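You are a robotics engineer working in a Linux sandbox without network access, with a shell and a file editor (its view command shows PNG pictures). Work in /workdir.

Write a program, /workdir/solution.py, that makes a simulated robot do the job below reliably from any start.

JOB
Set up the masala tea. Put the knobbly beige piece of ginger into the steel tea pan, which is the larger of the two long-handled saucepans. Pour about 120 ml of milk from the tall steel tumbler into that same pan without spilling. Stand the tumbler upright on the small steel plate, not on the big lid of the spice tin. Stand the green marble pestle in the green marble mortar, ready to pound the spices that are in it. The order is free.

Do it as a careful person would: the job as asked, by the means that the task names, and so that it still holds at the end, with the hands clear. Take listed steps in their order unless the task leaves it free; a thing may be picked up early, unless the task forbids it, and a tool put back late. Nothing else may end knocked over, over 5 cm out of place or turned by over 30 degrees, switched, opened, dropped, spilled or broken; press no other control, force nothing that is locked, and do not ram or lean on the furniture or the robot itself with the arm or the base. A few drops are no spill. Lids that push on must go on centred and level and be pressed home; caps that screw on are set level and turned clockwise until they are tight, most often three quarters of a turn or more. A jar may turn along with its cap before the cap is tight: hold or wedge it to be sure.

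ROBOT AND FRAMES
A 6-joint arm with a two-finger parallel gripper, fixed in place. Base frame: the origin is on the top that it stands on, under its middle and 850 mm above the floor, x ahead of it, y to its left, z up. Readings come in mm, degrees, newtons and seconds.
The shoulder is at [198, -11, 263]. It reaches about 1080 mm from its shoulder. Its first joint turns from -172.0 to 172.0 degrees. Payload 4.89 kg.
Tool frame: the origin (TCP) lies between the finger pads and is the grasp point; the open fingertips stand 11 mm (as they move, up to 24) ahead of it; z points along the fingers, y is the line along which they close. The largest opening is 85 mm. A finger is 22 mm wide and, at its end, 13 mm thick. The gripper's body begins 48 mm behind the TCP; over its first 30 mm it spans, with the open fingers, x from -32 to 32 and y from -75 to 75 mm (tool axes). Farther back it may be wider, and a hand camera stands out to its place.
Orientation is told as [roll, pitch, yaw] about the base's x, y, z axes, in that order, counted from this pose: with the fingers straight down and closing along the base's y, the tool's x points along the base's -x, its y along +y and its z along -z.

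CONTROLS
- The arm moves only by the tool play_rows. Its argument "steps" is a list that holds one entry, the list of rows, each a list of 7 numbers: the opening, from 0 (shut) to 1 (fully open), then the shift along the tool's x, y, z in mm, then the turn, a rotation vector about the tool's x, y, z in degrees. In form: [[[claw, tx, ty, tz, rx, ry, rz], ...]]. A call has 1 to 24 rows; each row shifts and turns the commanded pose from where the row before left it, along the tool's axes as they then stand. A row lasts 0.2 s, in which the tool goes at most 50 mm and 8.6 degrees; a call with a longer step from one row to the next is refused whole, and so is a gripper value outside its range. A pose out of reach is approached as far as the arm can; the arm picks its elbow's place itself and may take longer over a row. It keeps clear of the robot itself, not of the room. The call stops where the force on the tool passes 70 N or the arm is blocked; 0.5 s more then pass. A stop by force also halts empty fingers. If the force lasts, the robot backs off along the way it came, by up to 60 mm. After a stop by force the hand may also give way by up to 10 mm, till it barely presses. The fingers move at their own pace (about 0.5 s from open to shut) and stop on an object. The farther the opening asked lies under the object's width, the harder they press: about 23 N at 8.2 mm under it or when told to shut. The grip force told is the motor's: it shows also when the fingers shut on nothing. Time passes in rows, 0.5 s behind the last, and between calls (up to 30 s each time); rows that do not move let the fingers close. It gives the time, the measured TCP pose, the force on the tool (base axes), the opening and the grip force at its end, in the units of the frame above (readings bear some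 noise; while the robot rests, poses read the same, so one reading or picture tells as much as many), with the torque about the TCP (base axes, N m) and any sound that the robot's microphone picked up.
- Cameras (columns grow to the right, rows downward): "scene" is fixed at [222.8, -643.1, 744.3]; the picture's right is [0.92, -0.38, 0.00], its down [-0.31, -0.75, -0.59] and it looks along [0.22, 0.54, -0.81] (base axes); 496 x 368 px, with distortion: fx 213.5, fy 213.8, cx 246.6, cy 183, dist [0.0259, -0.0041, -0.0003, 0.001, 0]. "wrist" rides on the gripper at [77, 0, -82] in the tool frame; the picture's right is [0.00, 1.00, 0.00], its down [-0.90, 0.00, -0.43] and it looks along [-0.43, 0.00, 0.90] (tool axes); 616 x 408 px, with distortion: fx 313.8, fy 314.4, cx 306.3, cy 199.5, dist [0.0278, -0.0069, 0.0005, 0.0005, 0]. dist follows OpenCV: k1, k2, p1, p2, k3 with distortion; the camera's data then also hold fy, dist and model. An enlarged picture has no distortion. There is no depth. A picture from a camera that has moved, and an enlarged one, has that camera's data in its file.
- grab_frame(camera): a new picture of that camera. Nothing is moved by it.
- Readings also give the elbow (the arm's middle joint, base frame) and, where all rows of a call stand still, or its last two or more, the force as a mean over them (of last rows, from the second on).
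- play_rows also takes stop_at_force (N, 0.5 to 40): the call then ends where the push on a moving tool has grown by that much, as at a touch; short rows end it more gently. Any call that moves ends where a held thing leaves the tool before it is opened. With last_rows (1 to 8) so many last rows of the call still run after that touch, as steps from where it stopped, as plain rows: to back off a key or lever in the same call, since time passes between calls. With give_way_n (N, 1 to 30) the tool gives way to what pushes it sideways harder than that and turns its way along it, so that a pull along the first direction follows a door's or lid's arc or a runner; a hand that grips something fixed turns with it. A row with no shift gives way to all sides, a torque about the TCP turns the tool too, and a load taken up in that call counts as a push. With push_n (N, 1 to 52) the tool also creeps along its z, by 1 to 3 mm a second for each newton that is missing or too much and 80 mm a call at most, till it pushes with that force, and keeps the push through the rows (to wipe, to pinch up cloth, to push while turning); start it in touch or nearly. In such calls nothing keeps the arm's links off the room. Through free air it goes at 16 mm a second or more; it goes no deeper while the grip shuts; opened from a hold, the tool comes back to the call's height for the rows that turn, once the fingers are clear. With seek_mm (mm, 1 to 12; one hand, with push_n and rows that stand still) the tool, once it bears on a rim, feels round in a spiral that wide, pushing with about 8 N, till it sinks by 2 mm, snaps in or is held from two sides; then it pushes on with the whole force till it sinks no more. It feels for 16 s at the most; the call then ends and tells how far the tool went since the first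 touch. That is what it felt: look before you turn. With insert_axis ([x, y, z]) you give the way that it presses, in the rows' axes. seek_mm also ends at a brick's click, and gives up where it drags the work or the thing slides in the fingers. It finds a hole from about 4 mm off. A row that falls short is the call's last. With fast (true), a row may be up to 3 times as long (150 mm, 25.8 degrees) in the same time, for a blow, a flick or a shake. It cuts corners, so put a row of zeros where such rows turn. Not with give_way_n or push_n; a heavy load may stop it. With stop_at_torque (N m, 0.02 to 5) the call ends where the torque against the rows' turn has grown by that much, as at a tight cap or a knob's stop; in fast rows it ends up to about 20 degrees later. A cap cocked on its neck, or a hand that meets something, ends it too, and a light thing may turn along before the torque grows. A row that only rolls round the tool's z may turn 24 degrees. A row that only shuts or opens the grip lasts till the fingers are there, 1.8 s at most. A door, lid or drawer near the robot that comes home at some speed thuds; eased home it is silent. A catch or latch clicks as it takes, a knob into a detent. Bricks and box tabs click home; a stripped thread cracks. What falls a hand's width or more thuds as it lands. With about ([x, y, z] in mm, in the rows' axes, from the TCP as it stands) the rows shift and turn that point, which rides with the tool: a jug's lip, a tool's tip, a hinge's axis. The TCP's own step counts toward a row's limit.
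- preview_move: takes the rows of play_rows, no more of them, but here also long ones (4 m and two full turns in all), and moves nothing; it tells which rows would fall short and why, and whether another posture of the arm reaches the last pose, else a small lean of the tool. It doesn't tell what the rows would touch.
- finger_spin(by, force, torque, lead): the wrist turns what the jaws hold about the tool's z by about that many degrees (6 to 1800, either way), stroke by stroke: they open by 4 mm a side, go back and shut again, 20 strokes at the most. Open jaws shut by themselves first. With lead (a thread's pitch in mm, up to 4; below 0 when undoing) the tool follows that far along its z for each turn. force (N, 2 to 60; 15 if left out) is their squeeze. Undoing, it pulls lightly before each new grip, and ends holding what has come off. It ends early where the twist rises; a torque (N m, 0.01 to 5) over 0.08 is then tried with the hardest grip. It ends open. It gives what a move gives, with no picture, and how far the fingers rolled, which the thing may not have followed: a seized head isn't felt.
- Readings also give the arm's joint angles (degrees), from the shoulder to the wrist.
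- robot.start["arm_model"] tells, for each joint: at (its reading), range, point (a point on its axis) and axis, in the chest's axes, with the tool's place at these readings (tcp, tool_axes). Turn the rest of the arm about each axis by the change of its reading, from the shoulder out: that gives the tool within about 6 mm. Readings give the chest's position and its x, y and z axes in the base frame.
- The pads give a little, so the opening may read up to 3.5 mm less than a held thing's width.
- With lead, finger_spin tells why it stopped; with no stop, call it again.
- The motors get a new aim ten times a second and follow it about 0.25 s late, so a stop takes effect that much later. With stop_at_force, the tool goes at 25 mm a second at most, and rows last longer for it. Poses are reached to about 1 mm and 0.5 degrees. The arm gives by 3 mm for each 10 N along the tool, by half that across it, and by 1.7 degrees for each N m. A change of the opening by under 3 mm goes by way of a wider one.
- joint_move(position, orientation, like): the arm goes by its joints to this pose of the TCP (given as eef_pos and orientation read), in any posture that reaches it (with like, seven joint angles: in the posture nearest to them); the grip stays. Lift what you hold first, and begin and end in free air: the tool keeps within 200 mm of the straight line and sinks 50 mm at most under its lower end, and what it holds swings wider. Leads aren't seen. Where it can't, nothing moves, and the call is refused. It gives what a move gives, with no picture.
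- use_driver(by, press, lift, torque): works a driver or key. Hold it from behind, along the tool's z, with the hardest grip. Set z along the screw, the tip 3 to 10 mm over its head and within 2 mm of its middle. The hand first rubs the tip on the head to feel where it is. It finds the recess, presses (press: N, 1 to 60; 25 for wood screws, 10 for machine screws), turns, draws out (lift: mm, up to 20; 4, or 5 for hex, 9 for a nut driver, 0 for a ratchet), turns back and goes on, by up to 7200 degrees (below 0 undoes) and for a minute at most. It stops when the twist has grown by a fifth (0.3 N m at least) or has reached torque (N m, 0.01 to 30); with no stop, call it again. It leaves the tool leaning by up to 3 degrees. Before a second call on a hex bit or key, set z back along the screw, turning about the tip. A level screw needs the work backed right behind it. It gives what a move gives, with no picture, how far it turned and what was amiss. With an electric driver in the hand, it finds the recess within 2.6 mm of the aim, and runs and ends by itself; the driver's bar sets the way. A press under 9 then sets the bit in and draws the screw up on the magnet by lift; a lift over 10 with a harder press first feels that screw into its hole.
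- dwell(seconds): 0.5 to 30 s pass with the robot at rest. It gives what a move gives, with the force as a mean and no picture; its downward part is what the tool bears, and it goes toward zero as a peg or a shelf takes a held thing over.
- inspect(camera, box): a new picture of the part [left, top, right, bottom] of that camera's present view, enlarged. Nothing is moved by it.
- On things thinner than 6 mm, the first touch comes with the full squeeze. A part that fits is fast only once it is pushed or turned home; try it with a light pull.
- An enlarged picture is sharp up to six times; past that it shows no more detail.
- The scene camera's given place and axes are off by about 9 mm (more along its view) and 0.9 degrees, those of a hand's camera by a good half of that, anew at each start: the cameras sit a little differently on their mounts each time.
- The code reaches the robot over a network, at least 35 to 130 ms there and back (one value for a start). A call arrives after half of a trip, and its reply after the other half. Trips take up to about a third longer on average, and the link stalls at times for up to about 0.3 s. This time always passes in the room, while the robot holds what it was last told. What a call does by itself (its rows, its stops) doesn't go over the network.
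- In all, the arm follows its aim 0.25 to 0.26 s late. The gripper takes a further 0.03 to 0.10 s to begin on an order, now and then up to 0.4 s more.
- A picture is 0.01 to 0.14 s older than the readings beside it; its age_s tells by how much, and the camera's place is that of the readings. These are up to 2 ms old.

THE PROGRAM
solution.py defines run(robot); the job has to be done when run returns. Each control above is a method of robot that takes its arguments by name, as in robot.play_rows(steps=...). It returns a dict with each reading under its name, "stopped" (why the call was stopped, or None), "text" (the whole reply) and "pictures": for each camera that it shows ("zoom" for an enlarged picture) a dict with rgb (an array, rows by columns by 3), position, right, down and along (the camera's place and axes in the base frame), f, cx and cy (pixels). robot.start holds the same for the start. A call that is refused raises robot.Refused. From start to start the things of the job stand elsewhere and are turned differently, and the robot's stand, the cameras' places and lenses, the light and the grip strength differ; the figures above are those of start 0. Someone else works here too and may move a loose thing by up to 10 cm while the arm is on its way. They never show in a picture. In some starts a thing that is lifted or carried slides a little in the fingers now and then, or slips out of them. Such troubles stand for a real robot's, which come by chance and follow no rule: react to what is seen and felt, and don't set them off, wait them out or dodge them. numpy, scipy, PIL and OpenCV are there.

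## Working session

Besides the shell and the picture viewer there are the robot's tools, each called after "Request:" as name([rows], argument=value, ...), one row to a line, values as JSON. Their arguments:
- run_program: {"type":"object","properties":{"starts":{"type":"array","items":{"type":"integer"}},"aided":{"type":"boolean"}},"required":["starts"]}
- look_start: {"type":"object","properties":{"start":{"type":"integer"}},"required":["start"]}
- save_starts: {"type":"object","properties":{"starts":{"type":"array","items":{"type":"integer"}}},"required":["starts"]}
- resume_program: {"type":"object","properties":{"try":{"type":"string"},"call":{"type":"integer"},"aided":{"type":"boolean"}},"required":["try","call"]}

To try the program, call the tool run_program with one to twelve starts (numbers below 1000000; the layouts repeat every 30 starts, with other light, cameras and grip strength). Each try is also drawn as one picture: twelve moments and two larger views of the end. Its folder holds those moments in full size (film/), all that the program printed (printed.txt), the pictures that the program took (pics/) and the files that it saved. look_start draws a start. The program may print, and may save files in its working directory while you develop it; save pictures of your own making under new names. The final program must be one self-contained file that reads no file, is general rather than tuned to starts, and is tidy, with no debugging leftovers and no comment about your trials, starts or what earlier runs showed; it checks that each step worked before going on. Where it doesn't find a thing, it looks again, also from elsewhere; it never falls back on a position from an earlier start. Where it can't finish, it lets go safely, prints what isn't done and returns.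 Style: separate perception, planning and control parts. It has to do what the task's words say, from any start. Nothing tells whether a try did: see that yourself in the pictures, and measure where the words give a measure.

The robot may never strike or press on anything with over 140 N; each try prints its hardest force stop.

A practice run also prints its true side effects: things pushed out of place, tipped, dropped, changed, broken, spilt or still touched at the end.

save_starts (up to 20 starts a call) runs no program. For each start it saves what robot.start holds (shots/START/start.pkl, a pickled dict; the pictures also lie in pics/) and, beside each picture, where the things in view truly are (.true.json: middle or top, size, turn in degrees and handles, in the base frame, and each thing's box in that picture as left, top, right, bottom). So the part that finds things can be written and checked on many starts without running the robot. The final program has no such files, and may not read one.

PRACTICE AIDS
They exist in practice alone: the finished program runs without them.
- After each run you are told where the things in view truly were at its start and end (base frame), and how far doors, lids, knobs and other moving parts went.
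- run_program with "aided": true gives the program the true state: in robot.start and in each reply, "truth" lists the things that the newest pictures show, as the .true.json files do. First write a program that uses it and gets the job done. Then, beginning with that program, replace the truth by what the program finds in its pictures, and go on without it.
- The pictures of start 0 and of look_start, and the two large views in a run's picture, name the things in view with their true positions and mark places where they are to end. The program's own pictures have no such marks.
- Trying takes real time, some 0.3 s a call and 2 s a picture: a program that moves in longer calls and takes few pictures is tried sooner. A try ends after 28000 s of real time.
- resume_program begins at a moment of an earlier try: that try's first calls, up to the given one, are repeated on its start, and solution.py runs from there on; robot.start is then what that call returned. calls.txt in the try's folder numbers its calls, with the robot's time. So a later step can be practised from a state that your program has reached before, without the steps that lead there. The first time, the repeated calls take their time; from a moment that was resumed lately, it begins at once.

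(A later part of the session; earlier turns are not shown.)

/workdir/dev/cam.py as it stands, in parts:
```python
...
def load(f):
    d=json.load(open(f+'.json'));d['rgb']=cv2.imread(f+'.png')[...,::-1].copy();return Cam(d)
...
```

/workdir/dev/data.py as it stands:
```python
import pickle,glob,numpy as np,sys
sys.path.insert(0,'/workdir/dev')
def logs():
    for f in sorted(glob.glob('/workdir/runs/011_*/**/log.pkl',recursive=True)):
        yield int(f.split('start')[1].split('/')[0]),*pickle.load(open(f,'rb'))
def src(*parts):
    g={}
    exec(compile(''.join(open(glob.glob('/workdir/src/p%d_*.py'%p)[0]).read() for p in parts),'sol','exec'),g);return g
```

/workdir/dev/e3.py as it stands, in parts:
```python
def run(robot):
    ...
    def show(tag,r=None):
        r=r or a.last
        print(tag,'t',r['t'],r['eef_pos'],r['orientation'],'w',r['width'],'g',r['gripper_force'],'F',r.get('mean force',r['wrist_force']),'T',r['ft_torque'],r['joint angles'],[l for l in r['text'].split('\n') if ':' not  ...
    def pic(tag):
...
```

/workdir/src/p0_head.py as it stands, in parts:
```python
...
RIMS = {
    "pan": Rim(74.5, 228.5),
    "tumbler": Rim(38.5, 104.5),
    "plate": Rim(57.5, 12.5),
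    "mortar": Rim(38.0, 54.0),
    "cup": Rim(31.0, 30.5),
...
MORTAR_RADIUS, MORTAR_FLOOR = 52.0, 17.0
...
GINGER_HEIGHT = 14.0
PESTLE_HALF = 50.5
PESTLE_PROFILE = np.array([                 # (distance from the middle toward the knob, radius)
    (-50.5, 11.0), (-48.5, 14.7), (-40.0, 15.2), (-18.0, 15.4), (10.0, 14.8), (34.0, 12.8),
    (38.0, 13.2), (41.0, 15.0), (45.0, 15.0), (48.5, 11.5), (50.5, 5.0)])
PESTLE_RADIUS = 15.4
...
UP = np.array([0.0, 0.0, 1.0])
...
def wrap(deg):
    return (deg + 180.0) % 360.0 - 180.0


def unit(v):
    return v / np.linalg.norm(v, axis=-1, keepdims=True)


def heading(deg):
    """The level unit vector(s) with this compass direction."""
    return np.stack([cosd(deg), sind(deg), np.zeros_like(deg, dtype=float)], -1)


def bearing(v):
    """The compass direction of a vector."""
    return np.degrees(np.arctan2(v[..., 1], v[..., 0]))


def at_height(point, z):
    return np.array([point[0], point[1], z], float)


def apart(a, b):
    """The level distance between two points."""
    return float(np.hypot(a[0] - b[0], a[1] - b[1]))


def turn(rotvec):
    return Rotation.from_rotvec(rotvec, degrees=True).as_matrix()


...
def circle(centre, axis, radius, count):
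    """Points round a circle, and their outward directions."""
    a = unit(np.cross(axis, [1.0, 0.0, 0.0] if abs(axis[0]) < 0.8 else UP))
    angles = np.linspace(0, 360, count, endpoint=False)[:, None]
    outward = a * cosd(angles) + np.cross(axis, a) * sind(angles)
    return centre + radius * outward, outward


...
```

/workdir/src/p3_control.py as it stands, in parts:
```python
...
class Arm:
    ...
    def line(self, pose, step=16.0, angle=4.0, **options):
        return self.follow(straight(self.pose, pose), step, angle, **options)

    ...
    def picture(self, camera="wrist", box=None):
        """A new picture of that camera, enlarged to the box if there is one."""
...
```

```bash
cd /workdir && cat > src/p1_see.py <<'E'
# ======================================================================================
# Perception: calibrated pictures, and finding the things in them
# ======================================================================================

Pestle = namedtuple("Pestle", "centre axis")            # the axis runs from head to knob
Ginger = namedtuple("Ginger", "centre direction")
Counter = namedtuple("Counter", "direction front wall")
Fit = namedtuple("Fit", "centre axis support")


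class View:
    """A picture with its camera's geometry.

    mount corrects the camera's given place (shift, then turn, in the hand's axes), and
    neutral is the colour that grey things have in this camera.
    """

    def __init__(self, picture, hand_axes=np.eye(3), mount=np.zeros(6), neutral=None):
        self.picture, self.hand_axes = picture, hand_axes
        self.focal = np.array([picture["f"], picture.get("fy", picture["f"])])
        self.middle = np.array([picture["cx"], picture["cy"]])
        self.dist = np.array(picture.get("dist", np.zeros(5)), float)
        self.rgb = np.asarray(picture["rgb"], np.float32) + 6
        self.size = np.array(self.rgb.shape[1::-1])
        self.light = np.log(self.rgb.mean(-1))
        self.neutral = self.dark_tint() if neutral is None else neutral
        self.remount(mount)

    def remount(self, mount):
        axes = np.array([self.picture[k] for k in ("right", "down", "along")], float)
        self.eye = self.picture["position"] + self.hand_axes @ mount[:3]
        self.axes = axes @ turn(self.hand_axes @ mount[3:]).T
        return self

    def dark_tint(self):
        """The colour of the darker parts of the picture, which are mostly the grey worktop."""
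        low, high = np.percentile(self.light, (12, 40))
        pixels = self.rgb[(self.light >= low) & (self.light <= high)]
        return np.median(pixels / pixels.mean(1, keepdims=True), axis=0)

    def colours(self):
        """The white-balanced picture, and its log ratios of red to green and green to blue."""
        rgb = cv2.GaussianBlur(self.rgb / self.neutral.astype(np.float32), (0, 0), 0.7)
        return rgb, np.log(rgb[..., 0] / rgb[..., 1]), np.log(rgb[..., 1] / rgb[..., 2])

    def project(self, points):
        local = (points - self.eye) @ self.axes.T
        depth = np.maximum(local[..., 2], 1e-3)
        x, y = np.clip(local[..., 0] / depth, -2, 2), np.clip(local[..., 1] / depth, -2, 2)
        k1, k2, p1, p2 = self.dist[:4]
        r2 = x * x + y * y
        gain = 1 + k1 * r2 + k2 * r2 * r2
        return np.stack([x * gain + 2 * p1 * x * y + p2 * (r2 + 2 * x * x),
                         y * gain + 2 * p2 * x * y + p1 * (r2 + 2 * y * y)], -1) * self.focal + self.middle

    def inside(self, pixels, border=2):
        return ((pixels >= border) & (pixels <= self.size - 1 - border)).all(-1)

    def shows(self, point, border=20):
        return bool(self.inside(self.project(point), border))

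    def rays(self, pixels):
        flat = ((np.asarray(pixels, float) - self.middle) / self.focal).reshape(-1, 1, 2)
        flat = cv2.undistortPoints(flat, np.eye(3), self.dist).reshape(-1, 2)
        return unit(np.column_stack([flat, np.ones(len(flat))]) @ self.axes)

    def on_level(self, pixels, z):
        """Where these pixels' rays meet the height z."""
        rays = self.rays(pixels)
        return self.eye + rays * (z - self.eye[2]) / np.minimum(rays[:, 2:], -1e-3)

    def sample(self, image, pixels):
        pixels = pixels.astype(np.float32)
        return cv2.remap(image.astype(np.float32), pixels[..., 0], pixels[..., 1], cv2.INTER_LINEAR,
                         borderMode=cv2.BORDER_REPLICATE)

    def outline(self, centre, radius, bottom, top):
        """The mask of the pixels that an upright cylinder covers."""
        mask = np.zeros(self.light.shape, np.uint8)
        points = np.vstack([circle(at_height(centre, z), UP, radius, 32)[0] for z in (bottom, top)])
        points = points[(points - self.eye) @ self.axes[2] > 10]
        if len(points) > 2:
            cv2.fillConvexPoly(mask, cv2.convexHull(self.project(points).round().astype(np.int32)), 1)
        return mask > 0


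def level_grid(low, high, step, z):
    x, y = np.meshgrid(np.arange(low[0], high[0], step), np.arange(low[1], high[1], step))
    return np.stack([x, y, np.full(x.shape, float(z))], -1)


def blobs(mask, least):
    """The pixels (column, row) of each connected patch of at least that size."""
    _, labels, stats, _ = cv2.connectedComponentsWithStats(mask.astype(np.uint8))
    return [np.argwhere(labels == i)[:, ::-1].astype(float)
            for i in np.flatnonzero(stats[1:, cv2.CC_STAT_AREA] >= least) + 1]


def spread(points):
    """The middle of level points, the compass direction of their long side, and both extents."""
    middle = points.mean(0)
    variances, directions = np.linalg.eigh(np.cov(points[:, :2].T))
    return middle, bearing(directions[:, 1]), np.sqrt(12 * np.maximum(variances[::-1], 0))


def marble_green(view):
    """How much greener than grey each pixel is, in picture units; zero for other hues."""
    rgb, red, yellow = view.colours()
    return np.where((yellow > -0.06) & (yellow < 0.24) & (red < -0.04), rgb[..., 1] - rgb[..., 0], 0)


def find_marble(view):
    """The rough place of the green marble things within the arm's reach, or None."""
    _, red, _ = view.colours()
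    mask = (marble_green(view) > 10) & (red < -0.10)
    best, best_area = None, 1200.0
    for pixels in blobs(mask, 12):
        points = view.on_level(pixels, 35.0)
        middle, _, extent = spread(points)
        area = extent.prod()
        if 250 < np.hypot(*middle[:2]) < 1100 and middle[0] > 0 and extent[0] < 260 and area > best_area:
            best, best_area = middle, area
    return best


def find_counter(views):
    """The strip of dark worktop: its direction, and the offsets of its edges to the left of that."""
    grid = level_grid((100, -1000), (1200, 900), 6, 0)
    votes = np.zeros(grid.shape[:2])
    for view in views:
        pixels = view.project(grid)
        light, red = view.sample(view.light, pixels), view.sample(view.colours()[1], pixels)
        seen = view.inside(pixels) & (pixels[..., 1] < 0.62 * view.size[1])
        dark = (light < np.median(light[seen]) + 0.4) & (red < 0.1)
        votes += np.where(dark, 1.0, -1.0) * seen
    points, weights = grid[votes != 0], np.sign(votes[votes != 0])
    strips = []
    for direction in np.arange(-90, 90, 0.5):
        bins = ((points @ heading(direction + 90) + 1600) / 4).astype(int)
        total = np.cumsum(np.bincount(bins, weights, 800))
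        end = np.argmax(total - np.minimum.accumulate(total))
        start = end - np.argmin(total[end::-1])
        strips.append((total[end] - total[start], direction, start * 4.0 - 1596, end * 4.0 - 1596))
    _, direction, *edges = max(strips)
    return Counter(direction, *sorted(edges, key=abs))


def edge_field(view, grid):
    """Edge directions on a level grid, as complex numbers of doubled angle and up to unit size."""
    pixels = view.project(grid)
    light = cv2.GaussianBlur(view.sample(view.light, pixels), (0, 0), 0.6)
    dy, dx = np.gradient(light)
    slope = dx + 1j * dy
    seen = view.inside(pixels)
    return seen * slope ** 2 / (np.abs(slope) ** 2 + 0.035 ** 2), seen


def ring_scores(view, kind, grid, step):
    """For each grid point, how well this kind of rim fits round it, and how much of it is seen."""
    radius = RIMS[kind].radius
    field, seen = edge_field(view, grid)
    span = np.arange(-int(radius / step) - 3, int(radius / step) + 4) * step
    offset = span[None] + 1j * span[:, None]
    ring = np.exp(-0.5 * ((np.abs(offset) - radius) / 1.0) ** 2)
    ring /= ring.sum()
    share = signal.fftconvolve(seen.astype(np.float32), ring, "same")
    score = signal.fftconvolve(field, ring * np.exp(-2j * np.angle(offset)), "same").real
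    score /= np.maximum(share, 0.7)
    if kind == "mortar":
        band = (np.abs(np.abs(offset) - radius - 6) < 4).astype(np.float32)
        green = view.sample(view.colours()[1], view.project(grid)) < -0.07
        green = signal.fftconvolve(green * seen, band / band.sum(), "same") / np.maximum(share, 0.7)
        score = np.minimum(1.0, green + 0.1) * (score + green) / 2
    return score, share


def search_rim(views, kind, low, high, taken):
    """The best place for this kind of thing off the taken discs, and its score in the views."""
    step = 2.0
    grid = level_grid(low, high, step, RIMS[kind].height)
    scores = np.array([ndimage.maximum_filter(ring_scores(view, kind, grid, step)[0],
                                              7 if len(views) > 1 else 1) for view in views])
    score = ndimage.gaussian_filter(np.sort(scores, axis=0)[-2:].mean(0), len(views) > 1)
    for centre, radius in taken:
        near = np.linalg.norm(grid[..., :2] - centre[:2], axis=-1) < radius + 0.6 * RIMS[kind].radius
        score[near] = 0
    best = np.unravel_index(np.argmax(score), score.shape)
    return grid[best], score[best]


def fit_rim(view, kind, centre, axis=UP, reach=8.0, loose=False):
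    """Fits a rim to the edges near its expected outline: sliding level, or in any way if loose."""
    radius, sign = RIMS[kind].radius, 1.0 if kind == "mortar" else -1.0
    light = cv2.GaussianBlur(view.light, (0, 0), 0.6)
    _, outward = circle(centre, axis, radius, 96)
    scale = view.focal[0] / np.linalg.norm(centre - view.eye)
    tilts = outward[[0, 24]]

    def ring(p):
        if loose:
            return centre + p[:3] + radius * outward @ turn(p[3:] @ tilts).T
        return centre + [p[0], p[1], 0] + (radius + p[2]) * outward

    p = np.zeros(5 if loose else 3)
    for width in (reach, reach / 2, max(reach / 4, 1.5), 1.5):
        pixels = view.project(ring(p))
        normals = unit(np.roll(pixels, -1, 0) - np.roll(pixels, 1, 0) + 1e-9)[:, ::-1] * [1, -1]
        normals *= np.sign(((pixels - pixels.mean(0)) * normals).sum())
        span = max(width * scale, 2.0)
        offsets = np.linspace(-span, span, int(span * 4) + 1)
        lines = pixels[:, None] + offsets[:, None] * normals[:, None]
        slope = sign * (view.sample(light, lines + 0.7 * normals[:, None])
                        - view.sample(light, lines - 0.7 * normals[:, None]))
        best = np.argmax(slope * (1 - 0.3 * (offsets / span) ** 2), axis=1)
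        seen = view.inside(pixels, 3)
        used = seen & (slope[np.arange(len(best)), best] > 0.05)
        if used.sum() < 20:
            return Fit(centre, axis, 0.0)
        edges = lines[np.arange(len(best)), best]

        def misses(q):
            return ((view.project(ring(q)) - edges) * normals).sum(1)[used]

        p = optimize.least_squares(lambda q: np.append(misses(q), 0 if loose else 2 * scale * q[2]),
                                   p, loss="cauchy", f_scale=max(span / 5, 0.5)).x
    support = (np.abs(misses(p)) < max(0.9, 0.5 * scale)).sum() / max(seen.sum(), 64)
    if loose:
        return Fit(centre + p[:3], turn(p[3:] @ tilts) @ axis, support)
    return Fit(centre + [p[0], p[1], 0], axis, support if abs(p[2]) < 2.0 else 0.0)


def calibrate(sightings):
    """The hand camera's mount error that makes all sightings of each rim agree on one place.

    A sighting is (view, label of the rim's stay at one place, its height, its middle's pixel).
    """
    labels = sorted({s[1] for s in sightings})
    which = np.array([labels.index(s[1]) for s in sightings])

    def places(mount):
        return np.array([view.remount(mount).on_level(pixel, z)[0, :2]
                         for view, _, z, pixel in sightings])

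    first = places(np.zeros(6))
    noise = np.array([0.2 + (view.eye[2] - z) / 1200 for view, _, z, _ in sightings])[:, None]

    def misses(p):
        errors = (places(p[:6]) - p[6:].reshape(-1, 2)[which]) / noise
        return np.concatenate([errors.ravel(), p[:6] / [6, 6, 6, 0.6, 0.6, 0.6]])

    p = np.concatenate([np.zeros(6)] + [np.median(first[which == i], 0) for i in range(len(labels))])
    for scale in (8.0, 2.0):
        p = optimize.least_squares(misses, p, loss="cauchy", f_scale=scale).x
    return p[:6]


def find_handle(views, pan):
    """The compass direction of the pan's handle: the spoke with an edge along both its sides."""
    grid = level_grid(pan[:2] - 240, pan[:2] + 240, 2.0, 212.0)
    directions = np.arange(-180.0, 180.0, 1.0)
    along, across = np.meshgrid(np.arange(90.0, 215.0, 4.0), np.arange(-14.0, 15.0, 2.0))
    spokes = (pan + along[..., None] * heading(directions)[:, None, None]
              + across[..., None] * heading(directions + 90)[:, None, None])
    cells = np.round((spokes - grid[0, 0]) / 2.0).astype(int)
    total = np.zeros(len(directions))
    for view in views:
        field = edge_field(view, grid)[0][cells[..., 1], cells[..., 0]]
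        lines = -(field * np.exp(-2j * np.radians(directions))[:, None, None]).real.mean(2)
        total += np.minimum(lines[:, :5].max(1), lines[:, -5:].max(1))
    return directions[np.argmax(ndimage.gaussian_filter1d(total, 1.5, mode="wrap"))]


def ginger_patches(view, hidden=False):
    """The pixels of each beige patch."""
    rgb, red, yellow = view.colours()
    mask = (yellow > 0.22) & (yellow - red > 0.13) & (red > 0.02) & (red < 0.22)
    mask &= (rgb[..., 1] - rgb[..., 2] > 11) & ~np.asarray(hidden)
    return blobs(cv2.morphologyEx(mask.astype(np.uint8), cv2.MORPH_CLOSE, np.ones((3, 3))), 25)


def find_ginger(view, floor, hidden=False):
    """All patches of the ginger's colour and size, taken to lie on a surface at that height."""
    found = []
    for pixels in ginger_patches(view, hidden):
        if view.inside(pixels).all():
            middle, direction, extent = spread(view.on_level(pixels, floor + GINGER_HEIGHT / 2))
            if 16 < extent[0] < 38 and 11 < extent[1] < 27:
                found.append(Ginger(middle, direction))
    return found


def pestle_cover(view, rays, pestle):
    """For each ray, how far the pestle covers it, from 0 to 1."""
    eye = view.eye - pestle.centre
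    along = rays @ pestle.axis
    nearest = (along * (eye @ pestle.axis) - rays @ eye) / np.maximum(1 - along ** 2, 1e-3)
    ends = np.sort([(s * PESTLE_HALF * pestle.axis - eye) @ rays.T for s in (-1, 1)], axis=0)
    depth = np.clip(nearest, *ends)[:, None] + np.linspace(-14, 14, 9)
    s = eye @ pestle.axis + depth * along[:, None]
    out = np.sqrt(np.maximum(eye @ eye + 2 * depth * (rays @ eye)[:, None] + depth ** 2 - s ** 2, 0))
    gap = np.maximum(out - np.interp(s, *PESTLE_PROFILE.T), np.abs(s) - PESTLE_HALF).min(1)
    return 0.5 - 0.5 * np.tanh(gap / max(0.6, np.linalg.norm(eye) / view.focal[0]))


def fit_pestle(view, model, starts, hidden=False, stiffness=0.0):
    """Fits the outline of model(parameters) to the green pixels, from the best of these starts.

    Gives the pestle, and the share of its outline's area by which the picture disagrees.
    """
    guesses = [model(np.array(start, float)) for start in starts]
    region = np.zeros(view.light.shape, np.uint8)
    scale = view.focal[0] / np.linalg.norm(guesses[0].centre - view.eye)
    for guess in guesses:
        ends = view.project(guess.centre + np.outer([-1, 1], PESTLE_HALF * guess.axis)).round()
        cv2.line(region, *(tuple(int(v) for v in end) for end in ends), 1, int(56 * scale) + 1)
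    stride = max(1, int(round(scale * 0.9)))
    rows, columns = np.nonzero(((region > 0) & ~np.asarray(hidden))[::stride, ::stride])
    green = marble_green(view)[::stride, ::stride][rows, columns]
    if (green > 6).sum() < 30:
        return guesses[0], 1.0
    green = np.clip(green / np.percentile(green[green > 6], 75) * 2.5 - 0.5, 0, 1)
    rays = view.rays(np.column_stack([columns, rows]) * stride)
    costs = [((pestle_cover(view, rays, guess) - green) ** 2).sum() for guess in guesses]
    fits = []
    for index in np.argsort(costs)[:2]:
        start = np.array(starts[index], float)
        fit = optimize.least_squares(
            lambda q: np.append(pestle_cover(view, rays, model(start + q)) - green, stiffness * q),
            np.full(len(start), 0.01), max_nfev=25, ftol=1e-4)
        fits.append((2 * fit.cost, tuple(start + fit.x)))
    cost, best = min(fits)
    pestle = model(np.array(best))
    return pestle, cost / max(pestle_cover(view, rays, pestle).sum(), 1.0)


def find_lying_pestle(view, mortar):
    """The pestle where it lies on the worktop, and its misfit; (None, 1) if there is none."""
    hidden = view.outline(mortar, MORTAR_RADIUS + 2, 22, RIMS["mortar"].height)
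    hidden |= view.outline(mortar, MORTAR_RADIUS - 10, 0, 22)
    mask = (marble_green(view) > 10) & (view.colours()[1] < -0.09) & ~hidden
    best = None, 1.0
    for pixels in blobs(cv2.morphologyEx(mask.astype(np.uint8), cv2.MORPH_CLOSE, np.ones((3, 3))), 120):
        middle, direction, extent = spread(view.on_level(pixels, PESTLE_RADIUS))
        if 55 < extent[0] < 140 and 12 < extent[1] < 48:
            found = fit_pestle(
                view, lambda q: Pestle(at_height(q, PESTLE_RADIUS), heading(q[2])),
                [(*middle[:2], direction), (*middle[:2], direction + 180)], hidden)
            best = min(best, found, key=lambda f: f[1])
    return best


E
cat > dev/t_see.py <<'E'
import sys,time;sys.path.insert(0,'/workdir/dev')
from data import *
globals().update(src(0,1))
np.set_printoptions(precision=1,suppress=True,linewidth=200)
import json
def hand_axes(d):
    M=np.array([d['right'],d['down'],d['along']]);C=np.array([[0,1,0],[-.9029,0,-.4299],[-.4299,0,.9029]]);return M.T@C
if 'm' in sys.argv[1]:
  for i in range(30):
    s=pickle.load(open(f'/workdir/shots/{i}/start.pkl','rb'));T={x['name']:np.array(x['centre']) for x in json.load(open(f'/workdir/shots/{i}/pics/000_scene.true.json'))['things']}
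    m=find_marble(View(s['pictures']['scene']));print(i,None if m is None else round(apart(m,T['marble mortar'])),end='; ')
  print()
N={'pan':'steel tea pan','tumbler':'tall steel tumbler','plate':'small steel plate','mortar':'marble mortar'}
if 's' in sys.argv[1]:
 for n,st,log in logs():
    t0=time.time()
    T={x['name']:x for x in st['truth']};tp={k:np.array(T[v]['centre']) for k,v in N.items()};tp['pan']=tp['pan']-78*heading(T[N['pan']]['yaw'])
    V=[View(d,hand_axes(d)) for t,d,_ in log];neu=np.median([v.neutral for v in V[:4]],0)
    for v in V: v.neutral=neu
    S=V[:4];print(n,find_counter(S),end=' ')
    taken=[];sight=[];out=''
    for k in('mortar','tin','pan','plate','tumbler','cup'):
        c,sc=search_rim(S,k,(60,-900),(1150,650),taken);c2,sc2=search_rim(S,k,(60,-900),(1150,650),taken+[(c,10)])
        taken.append((c,RIMS[k].radius));sup=[]
        for v in V:
            if v.shows(c):
                f=fit_rim(v,k,c);sup.append(int(f.support*100))
                if f.support>.6 and k in N: sight.append((v,k,c[2],v.project(f.centre)))
        out+=f'   {k} {sc:.2f}/{sc2:.2f} e{apart(c,tp[k]) if k in tp else 0:.0f} {sup}'
    print('handle',find_handle(S,taken[2][0]));print(out)
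    for sg in([s for s in sight if s[0] in S],sight):
        m=calibrate(sg)
        for v in V:v.remount(m)
        print('   mount',m[:3],m[3:].round(2).tolist(),[(k,(v.on_level(px,z)[0]-tp[k])[:2]) for v,k,z,px in sight if v not in S and apart(v.on_level([306,200],z)[0],tp[k])<20])
    mo=taken[0][0];o=''
    for v in S+[V[7]]:
        p,mis=find_lying_pestle(v,mo)
        if p: o+=f" {(p.centre-T['marble pestle']['centre'])[:2]} {wrap(bearing(p.axis)-T['marble pestle']['yaw']):.1f} m{mis:.2f};"
    print('   pestle',o);print('   ginger',[[(g.centre-T['ginger piece']['centre'])[:2] for g in find_ginger(v,0)] for v in S+[V[9]]],round(time.time()-t0))
E
python3 dev/t_see.py ms 2>&1 | sed 's/np.float64//g; s/array//g'
```

```text
0 12; 1 10; 2 14; 3 12; 4 15; 5 14; 6 163; 7 9; 8 27; 9 18; 10 22; 11 1; 12 13; 13 18; 14 15; 15 11; 16 18; 17 17; 18 5; 19 2; 20 7; 21 52; 22 22; 23 12; 24 10; 25 17; 26 30; 27 9; 28 5; 29 17; 
31 Counter(direction=(-44.0), front=(-156.0), wall=(604.0)) handle -49.0
   mortar 0.96/0.48 e1 [68, 100, 100, 100]   tin 0.56/0.46 e0 [0, 0, 38]   pan 0.30/0.27 e205 [0, 17, 0]   plate 0.75/0.39 e4 [0, 0, 0, 0]   tumbler 0.73/0.40 e4 [0, 0, 0, 0]   cup 0.82/0.61 e0 [0, 0, 0]
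   mount [-1.7  1.8  5.8] [-0.49, 0.17, -0.31] [('mortar', ([-0.4,  0.1]))]
   mount [-2.5  3.8  6.8] [-0.25, 0.22, -0.2] [('mortar', ([0.3, 0.7]))]
   pestle  [ 1.1 -0. ] -1.2 m0.04; [0.2 0.5] -0.9 m0.03; [-0.   0.2] -0.8 m0.03; [0.4 0.5] -0.2 m0.02;
   ginger [[([-72.9, 802.5])], [([-1.1,  2.3]), ([-133.5,  349.6])], [([-0.1,  1.3])], [([ 0.4, -2.3])], [([-0.6,  1.2])]] 16
34 Counter(direction=(0.0), front=(-144.0), wall=(616.0)) handle -2.0
   mortar 0.98/0.51 e1 [100, 100, 98, 100, 100]   tin 0.49/0.40 e0 [0, 29]   pan 0.33/0.29 e205 [32, 22, 23]   plate 0.91/0.37 e2 [100, 0, 100, 100]   tumbler 0.84/0.51 e2 [0, 100, 97, 100]   cup 0.83/0.46 e0 [0, 0, 0]
   mount [-3.5  0.3  4.5] [-0.04, 0.04, 0.24] [('mortar', ([0.8, 1.2])), ('plate', ([0.3, 1.6])), ('tumbler', ([0.8, 1.4]))]
   mount [-2.5 -1.1  4.3] [-0.17, -0.05, 0.18] [('mortar', ([0.2, 0.5])), ('plate', ([0.5, 0.7])), ('tumbler', ([0.4, 0.6]))]
   pestle  [ 3.9 -1.2] 0.4 m0.05; [ 1.9 -0.9] 0.4 m0.02; [1.8 0.4] 0.3 m0.02; [ 1.6 -0. ] 0.3 m0.02;
   ginger [[([0.6, 1.1]), ([150.9, -65.9]), ([179.8, -71.8])], [([1.4, 1.3])], [([ 143.4, -107.8])], [([0.8, 1.1]), ([147.5, -47. ])], [([1.4, 1. ])]] 14
35 Counter(direction=(-44.5), front=(-148.0), wall=(612.0)) handle -48.0
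   mortar 0.98/0.44 e0 [76, 100, 100, 100, 100]   tin 0.59/0.52 e0 [0, 0, 0]   pan 0.29/0.28 e339 [0, 0]   plate 0.90/0.41 e1 [100, 100, 100, 100]   tumbler 0.81/0.37 e0 [100, 98, 100]   cup 0.80/0.66 e0 [0, 0, 0]
   mount [-2.8 -0.5  1.8] [0.1, 0.34, 0.2] [('mortar', ([ 0.6, -0.3])), ('plate', ([0.1, 0. ])), ('tumbler', ([ 0.1, -0.5]))]
   mount [-2.1 -1.1  2.8] [0.06, 0.23, 0.17] [('mortar', ([-0.1, -0.2])), ('plate', ([-0.5, -0.1])), ('tumbler', ([-0.4, -0.1]))]
   pestle  [-0.8  0. ] -1.2 m0.02; [-0.9  0.8] -0.8 m0.01; [-1.4  0.6] -0.8 m0.03; [-1.4  1.2] -0.6 m0.01; [-1.3  0.4] -0.3 m0.02;
   ginger [[], [([-185.7,  312.4])], [([-199.1,  313.9]), ([0. , 2.3])], [([-0.4,  2.8])], [([-1. ,  2.4])]] 15
37 Counter(direction=(-44.5), front=(-144.0), wall=(608.0)) handle 132.0
   mortar 0.98/0.63 e1 [100, 100, 100, 100, 100]   tin 0.61/0.54 e0 [0]   pan 0.45/0.28 e20 [0, 0]   plate 0.95/0.37 e4 [100, 100, 100, 100]   tumbler 0.87/0.42 e2 [100, 100, 0, 100]   cup 0.81/0.46 e0 [0, 0, 0]
   mount [ 1.5  3.4 -1.8] [0.33, 0.32, -0.51] [('mortar', ([-0.4,  0.6])), ('plate', ([-0.3,  0.5])), ('tumbler', ([-0. ,  0.6]))]
   mount [ 1.1  2.8 -2.3] [0.27, 0.37, -0.54] [('mortar', ([-0.4,  0.1])), ('plate', ([-0.1,  0.1])), ('tumbler', ([-0. ,  0.1]))]
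   pestle  [-4.9 -3.1] -168.6 m0.20; [ 2.  -3.8] -0.2 m0.07; [ 0.7 -2.4] -0.2 m0.03; [ 1.8 -1.7] -0.5 m0.02; [ 0.5 -0.4] 0.3 m0.02;
   ginger [[], [([ 49.3, 156.9])], [([ 39., 164.]), ([1.3, 1.2])], [([ 44.3, 169. ]), ([0.8, 0.5])], [([0.1, 0.9])]] 14
40 Counter(direction=(0.5), front=(-140.0), wall=(616.0)) handle 177.0
   mortar 0.98/0.49 e8 [100, 100, 0, 100]   tin 0.52/0.52 e0 [0]   pan 0.39/0.26 e9 [0, 27]   plate 0.77/0.41 e8 [100, 0, 0, 100]   tumbler 0.80/0.43 e10 [83, 30, 0]   cup 0.77/0.44 e0 [0, 100, 0]
   mount [ 1.5 -5.2  0.9] [0.27, 0.15, 0.26] [('mortar', ([0.7, 1.9])), ('plate', ([-0.5,  1.4]))]
   mount [ 1.9 -7.8 -0. ] [0.24, 0.15, -0.15] [('mortar', ([0.7, 0.2])), ('plate', ([0.8, 0.3]))]
   pestle  [ 6.2 -3.9] 0.6 m0.11; [ 3.6 -1.9] 0.5 m0.06; [ 2.8 -1.5] 0.6 m0.04; [ 3.2 -1.5] 0.3 m0.03; [ 1.4 -0.6] 0.3 m0.02;
   ginger [[([0.4, 0.8])], [([-0.4,  1.2])], [([0.5, 0.6])], [([-190.5,   16.4]), ([ 1.3, -0.4])], [([-0.3,  0.4])]] 14
42 Counter(direction=(0.5), front=(-148.0), wall=(608.0)) handle 8.0
   mortar 0.98/0.53 e0 [85, 100, 100, 100, 100]   tin 0.58/0.44 e0 [0, 0, 0]   pan 0.36/0.31 e325 [0, 42]   plate 0.92/0.42 e3 [0, 71, 100, 100]   tumbler 0.88/0.42 e2 [0, 0, 94, 100]   cup 0.83/0.50 e0 [0, 0, 0]
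   mount [ 1.1 -0.3  1.9] [0.13, 0.11, 0.36] [('mortar', ([0.1, 0.1])), ('plate', ([-0.2,  0.2])), ('tumbler', ([0.2, 0.2]))]
   mount [ 1.9 -1.7  1.8] [-0.02, 0.04, 0.3] [('mortar', ([-0.3, -0.6])), ('plate', ([-0.1, -0.6])), ('tumbler', ([-0.1, -0.6]))]
   pestle  [1.8 1.1] -0.8 m0.05; [2.3 1.2] -0.3 m0.03; [0.9 1.1] -0.0 m0.02; [1.3 1.5] -0.6 m0.02; [0.3 0.4] -0.5 m0.04;
   ginger [[], [], [([-1.6, -0.8])], [([ 0.1, -0.6])], [([-1.8, -1. ])]] 16
45 Counter(direction=(-43.5), front=(-156.0), wall=(588.0)) handle -37.0
   mortar 0.96/0.53 e8 [100, 100, 79, 0]   tin 0.53/0.53 e0 [0, 0, 0]   pan 0.32/0.31 e329 [0, 27]   plate 0.91/0.40 e10 [100, 92, 100, 100]   tumbler 0.80/0.61 e11 [96, 85, 0, 0]   cup 0.79/0.61 e0 [0, 0, 0]
   mount [ 5.6  7.6 -3.4] [-0.2, 0.11, 0.26] [('plate', ([0.1, 0.9]))]
   mount [ 4.8  7.7 -3.7] [-0.2, 0.21, 0.25] [('plate', ([0.5, 0.8]))]
   pestle  [1.6 3.2] -2.2 m0.11; [2.1 2.2] -0.5 m0.03; [1.  2.6] -0.5 m0.01; [2.1 4.4] -0.4 m0.06; [1.1 1.3] -0.4 m0.01;
   ginger [[([1.6, 1.8])], [([1.6, 1.5])], [([2. , 1.4])], [([1.4, 1.7])], [([1.3, 0.7])]] 17
51 Counter(direction=(-43.5), front=(-164.0), wall=(592.0)) handle -44.0
   mortar 0.95/0.54 e11 [100, 100, 32, 98]   tin 0.53/0.43 e0 [0, 0, 0]   pan 0.33/0.26 e162 [18, 11, 0]   plate 0.74/0.40 e8 [0, 86, 0, 0]   tumbler 0.80/0.37 e8 [0, 0, 0, 0]   cup 0.80/0.56 e0 [0, 0, 0]
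   mount [2.9 4.8 3.1] [-0.49, 0.31, -0.29] [('mortar', ([-0.4, -1.3]))]
   mount [2.3 4.1 3.7] [-0.56, 0.29, -0.3] [('mortar', ([-0.5, -1.8]))]
   pestle  [-212.1   65.3] 134.2 m0.52; [ 1.2 -3.6] 0.5 m0.05; [-1.5 -1.2] 0.7 m0.02; [ 0.9 -1.2] 0.6 m0.02; [-0.5 -1.8] 0.4 m0.02;
   ginger [[([-0.4, -1.5])], [([-262.6,  -60.1]), ([-0.4, -1.2])], [([-2.4,  0.5])], [([-0.9, -1.1]), ([-254.8,  -55.1])], [([-0.9, -1.4])]] 16
56 Counter(direction=(0.0), front=(-132.0), wall=(652.0)) handle 56.0
   mortar 0.96/0.56 e9 [100, 100, 0, 98]   tin 0.44/0.34 e0 [0, 34]   pan 0.32/0.30 e126 [0]   plate 0.67/0.32 e12 [100, 0, 100]   tumbler 0.82/0.36 e11 [100, 100, 17, 100]   cup 0.84/0.55 e0 [100, 0, 25]
   mount [ 0.1 -3.6 -0.5] [0.29, 0.47, 0.22] [('mortar', ([ 2.1, -0.5])), ('plate', ([1.3, 1. ])), ('tumbler', ([ 2.2, -0.8]))]
   mount [ 3.7 -4.6 -5.2] [0.36, 0.59, -0.09] [('mortar', ([ 0.3, -0.9])), ('plate', ([ 0.9, -0.8])), ('tumbler', ([ 0.3, -0.9]))]
   pestle  [3.  0.7] -1.2 m0.05; [2.8 0.9] -1.1 m0.04; [1.8 1.5] -1.0 m0.02; [3.  1.6] -0.9 m0.03; [ 0.8 -0. ] -1.1 m0.05;
   ginger [[([-235.7,    3.5])], [([-1.4, -1.2]), ([-244.8,   14.6])], [([-1.1, -0.6])], [([ 0.1, -1.4])], [([-0.8, -1.5])]] 19
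57 Counter(direction=(-43.0), front=(-160.0), wall=(592.0)) handle 134.0
   mortar 0.97/0.56 e1 [97, 100, 100, 100]   tin 0.53/0.47 e0 [0, 0, 0]   pan 0.31/0.27 e170 [0, 14, 0]   plate 0.94/0.39 e5 [100, 62, 100, 100]   tumbler 0.85/0.46 e4 [86, 100, 95, 100]   cup 0.80/0.54 e0 [0, 0, 0]
   mount [2.5 2.3 1.6] [0.01, 0.22, -0.13] [('mortar', ([-0.3,  0. ])), ('plate', ([-0.1,  0.7])), ('tumbler', ([-0.1,  0.4]))]
   mount [3.  0.4 1.3] [-0.23, 0.15, -0.1] [('mortar', ([-1.2, -0.5])), ('plate', ([-0.4, -0.3])), ('tumbler', ([-0.9, -0.2]))]
   pestle  [-1.5 -1.8] -0.4 m0.01; [-2.2 -1.3] 0.0 m0.02; [-2. -1.] -0.1 m0.01; [-1.5 -1.2] -0.3 m0.01;
   ginger [[([-0.3,  0.3]), ([  14.9, -173.5])], [([  19. , -160.1]), ([  13.6, -124.3]), ([ 0.2, -0.2])], [], [([-0.2, -0.2])], [([-0. , -0.4])]] 14
```

```bash
cd /workdir; ls; ls src dev runs; wc -l src/*; cat src/p0_head.py
```

```text
dev
pics
runs
shots
solution.py
src
start0
tab.py
dev:
base.py
cam.py
data.py
e1.py
e2.py
e3.py
e4.py
e5.py
e6.py
e7.py
kin.py
mont.py
t_counter.py
t_see.py

runs:
002_start1
004_start0
005_start19
006_start0
007_start0
008_start0
009_start0
010_start12
010_start3
011_start31
011_start34
011_start35
011_start37
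011_start40
011_start42
011_start45
011_start51
011_start56
011_start57

src:
p0_head.py
p1_see.py
p2_plan.py
p3_control.py
  130 src/p0_head.py
  351 src/p1_see.py
  190 src/p2_plan.py
  101 src/p3_control.py
  772 total
"""Set up the masala tea: ginger and milk into the pan, tumbler on the plate, pestle in the mortar.

Units are mm, degrees and newtons, in the robot's base frame (the worktop is z = 0).
A hand pose is [x, y, z, yaw, pitch], always with the fingers closing along a level line:
yaw is the compass direction of the hand camera's side, and pitch swings the fingers from
straight down toward that side (so the camera is on top when the pitch is positive).

Parts: geometry, perception, planning, control, and the job's steps.
"""
from collections import namedtuple

import cv2
import numpy as np
from scipy import ndimage, optimize, signal
from scipy.spatial.transform import Rotation

# ======================================================================================
# Geometry: the shapes of the things, and frames
# ======================================================================================

Rim = namedtuple("Rim", "radius height")
RIMS = {
    "pan": Rim(74.5, 228.5),
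    "tumbler": Rim(38.5, 104.5),
    "plate": Rim(57.5, 12.5),
    "mortar": Rim(38.0, 54.0),
    "cup": Rim(31.0, 30.5),
    "tin": Rim(104.0, 57.5),
}
PAN_FLOOR = 127.0
PLATE_FLOOR = 2.0
MORTAR_RADIUS, MORTAR_FLOOR = 52.0, 17.0
TUMBLER_FOOT = 30.0
TUMBLER_INSIDE = (29.2, 37.8, 103.0)        # radius at the bottom, radius at the lip, depth
GINGER_HEIGHT = 14.0
PESTLE_HALF = 50.5
PESTLE_PROFILE = np.array([                 # (distance from the middle toward the knob, radius)
    (-50.5, 11.0), (-48.5, 14.7), (-40.0, 15.2), (-18.0, 15.4), (10.0, 14.8), (34.0, 12.8),
    (38.0, 13.2), (41.0, 15.0), (45.0, 15.0), (48.5, 11.5), (50.5, 5.0)])
PESTLE_RADIUS = 15.4

MILK_ML = 120.0
MILK_N_PER_ML = 1.03e-3 * 9.81

UP = np.array([0.0, 0.0, 1.0])
FINGERS_DOWN = np.diag([-1.0, 1.0, -1.0])
CAMERA_IN_HAND = np.array([77.0, 0.0, -82.0])
CAMERA_TILT = 25.5
MAX_OPENING = 85.0


def sind(deg):
    return np.sin(np.radians(deg))


def cosd(deg):
    return np.cos(np.radians(deg))


def wrap(deg):
    return (deg + 180.0) % 360.0 - 180.0


def unit(v):
    return v / np.linalg.norm(v, axis=-1, keepdims=True)


def heading(deg):
    """The level unit vector(s) with this compass direction."""
    return np.stack([cosd(deg), sind(deg), np.zeros_like(deg, dtype=float)], -1)


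def bearing(v):
    """The compass direction of a vector."""
    return np.degrees(np.arctan2(v[..., 1], v[..., 0]))


def at_height(point, z):
    return np.array([point[0], point[1], z], float)


def apart(a, b):
    """The level distance between two points."""
    return float(np.hypot(a[0] - b[0], a[1] - b[1]))


def turn(rotvec):
    return Rotation.from_rotvec(rotvec, degrees=True).as_matrix()


def make_pose(point, yaw, pitch):
    return np.array([*point, yaw, pitch], float)


def pose_axes(pose):
    """The tool's x, y and z axes, as columns, of one pose or of many."""
    side, pitch = heading(pose[..., 3]), pose[..., 4, None]
    x = side * cosd(pitch) + UP * sind(pitch)
    z = side * sind(pitch) - UP * cosd(pitch)
    return np.stack([x, np.cross(z, x), z], -1)


def shifted(pose, shift):
    return make_pose(pose[:3] + shift, *pose[3:])


def backed_off(pose, distance):
    """The pose drawn back along its fingers."""
    return shifted(pose, -distance * pose_axes(pose)[:, 2])


def pose_with(point_in_hand, target, yaw, pitch):
    """The pose that brings a point which rides with the hand to the target."""
    pose = make_pose(target, yaw, pitch)
    return shifted(pose, -pose_axes(pose) @ point_in_hand)


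def circle(centre, axis, radius, count):
    """Points round a circle, and their outward directions."""
    a = unit(np.cross(axis, [1.0, 0.0, 0.0] if abs(axis[0]) < 0.8 else UP))
    angles = np.linspace(0, 360, count, endpoint=False)[:, None]
    outward = a * cosd(angles) + np.cross(axis, a) * sind(angles)
    return centre + radius * outward, outward


def fingertip(opening):
    """How far the fingertips stand ahead of the tool's origin at this opening."""
    return np.sqrt(57.15 ** 2 - (opening / 2 - 5.2) ** 2) - 32.3
```

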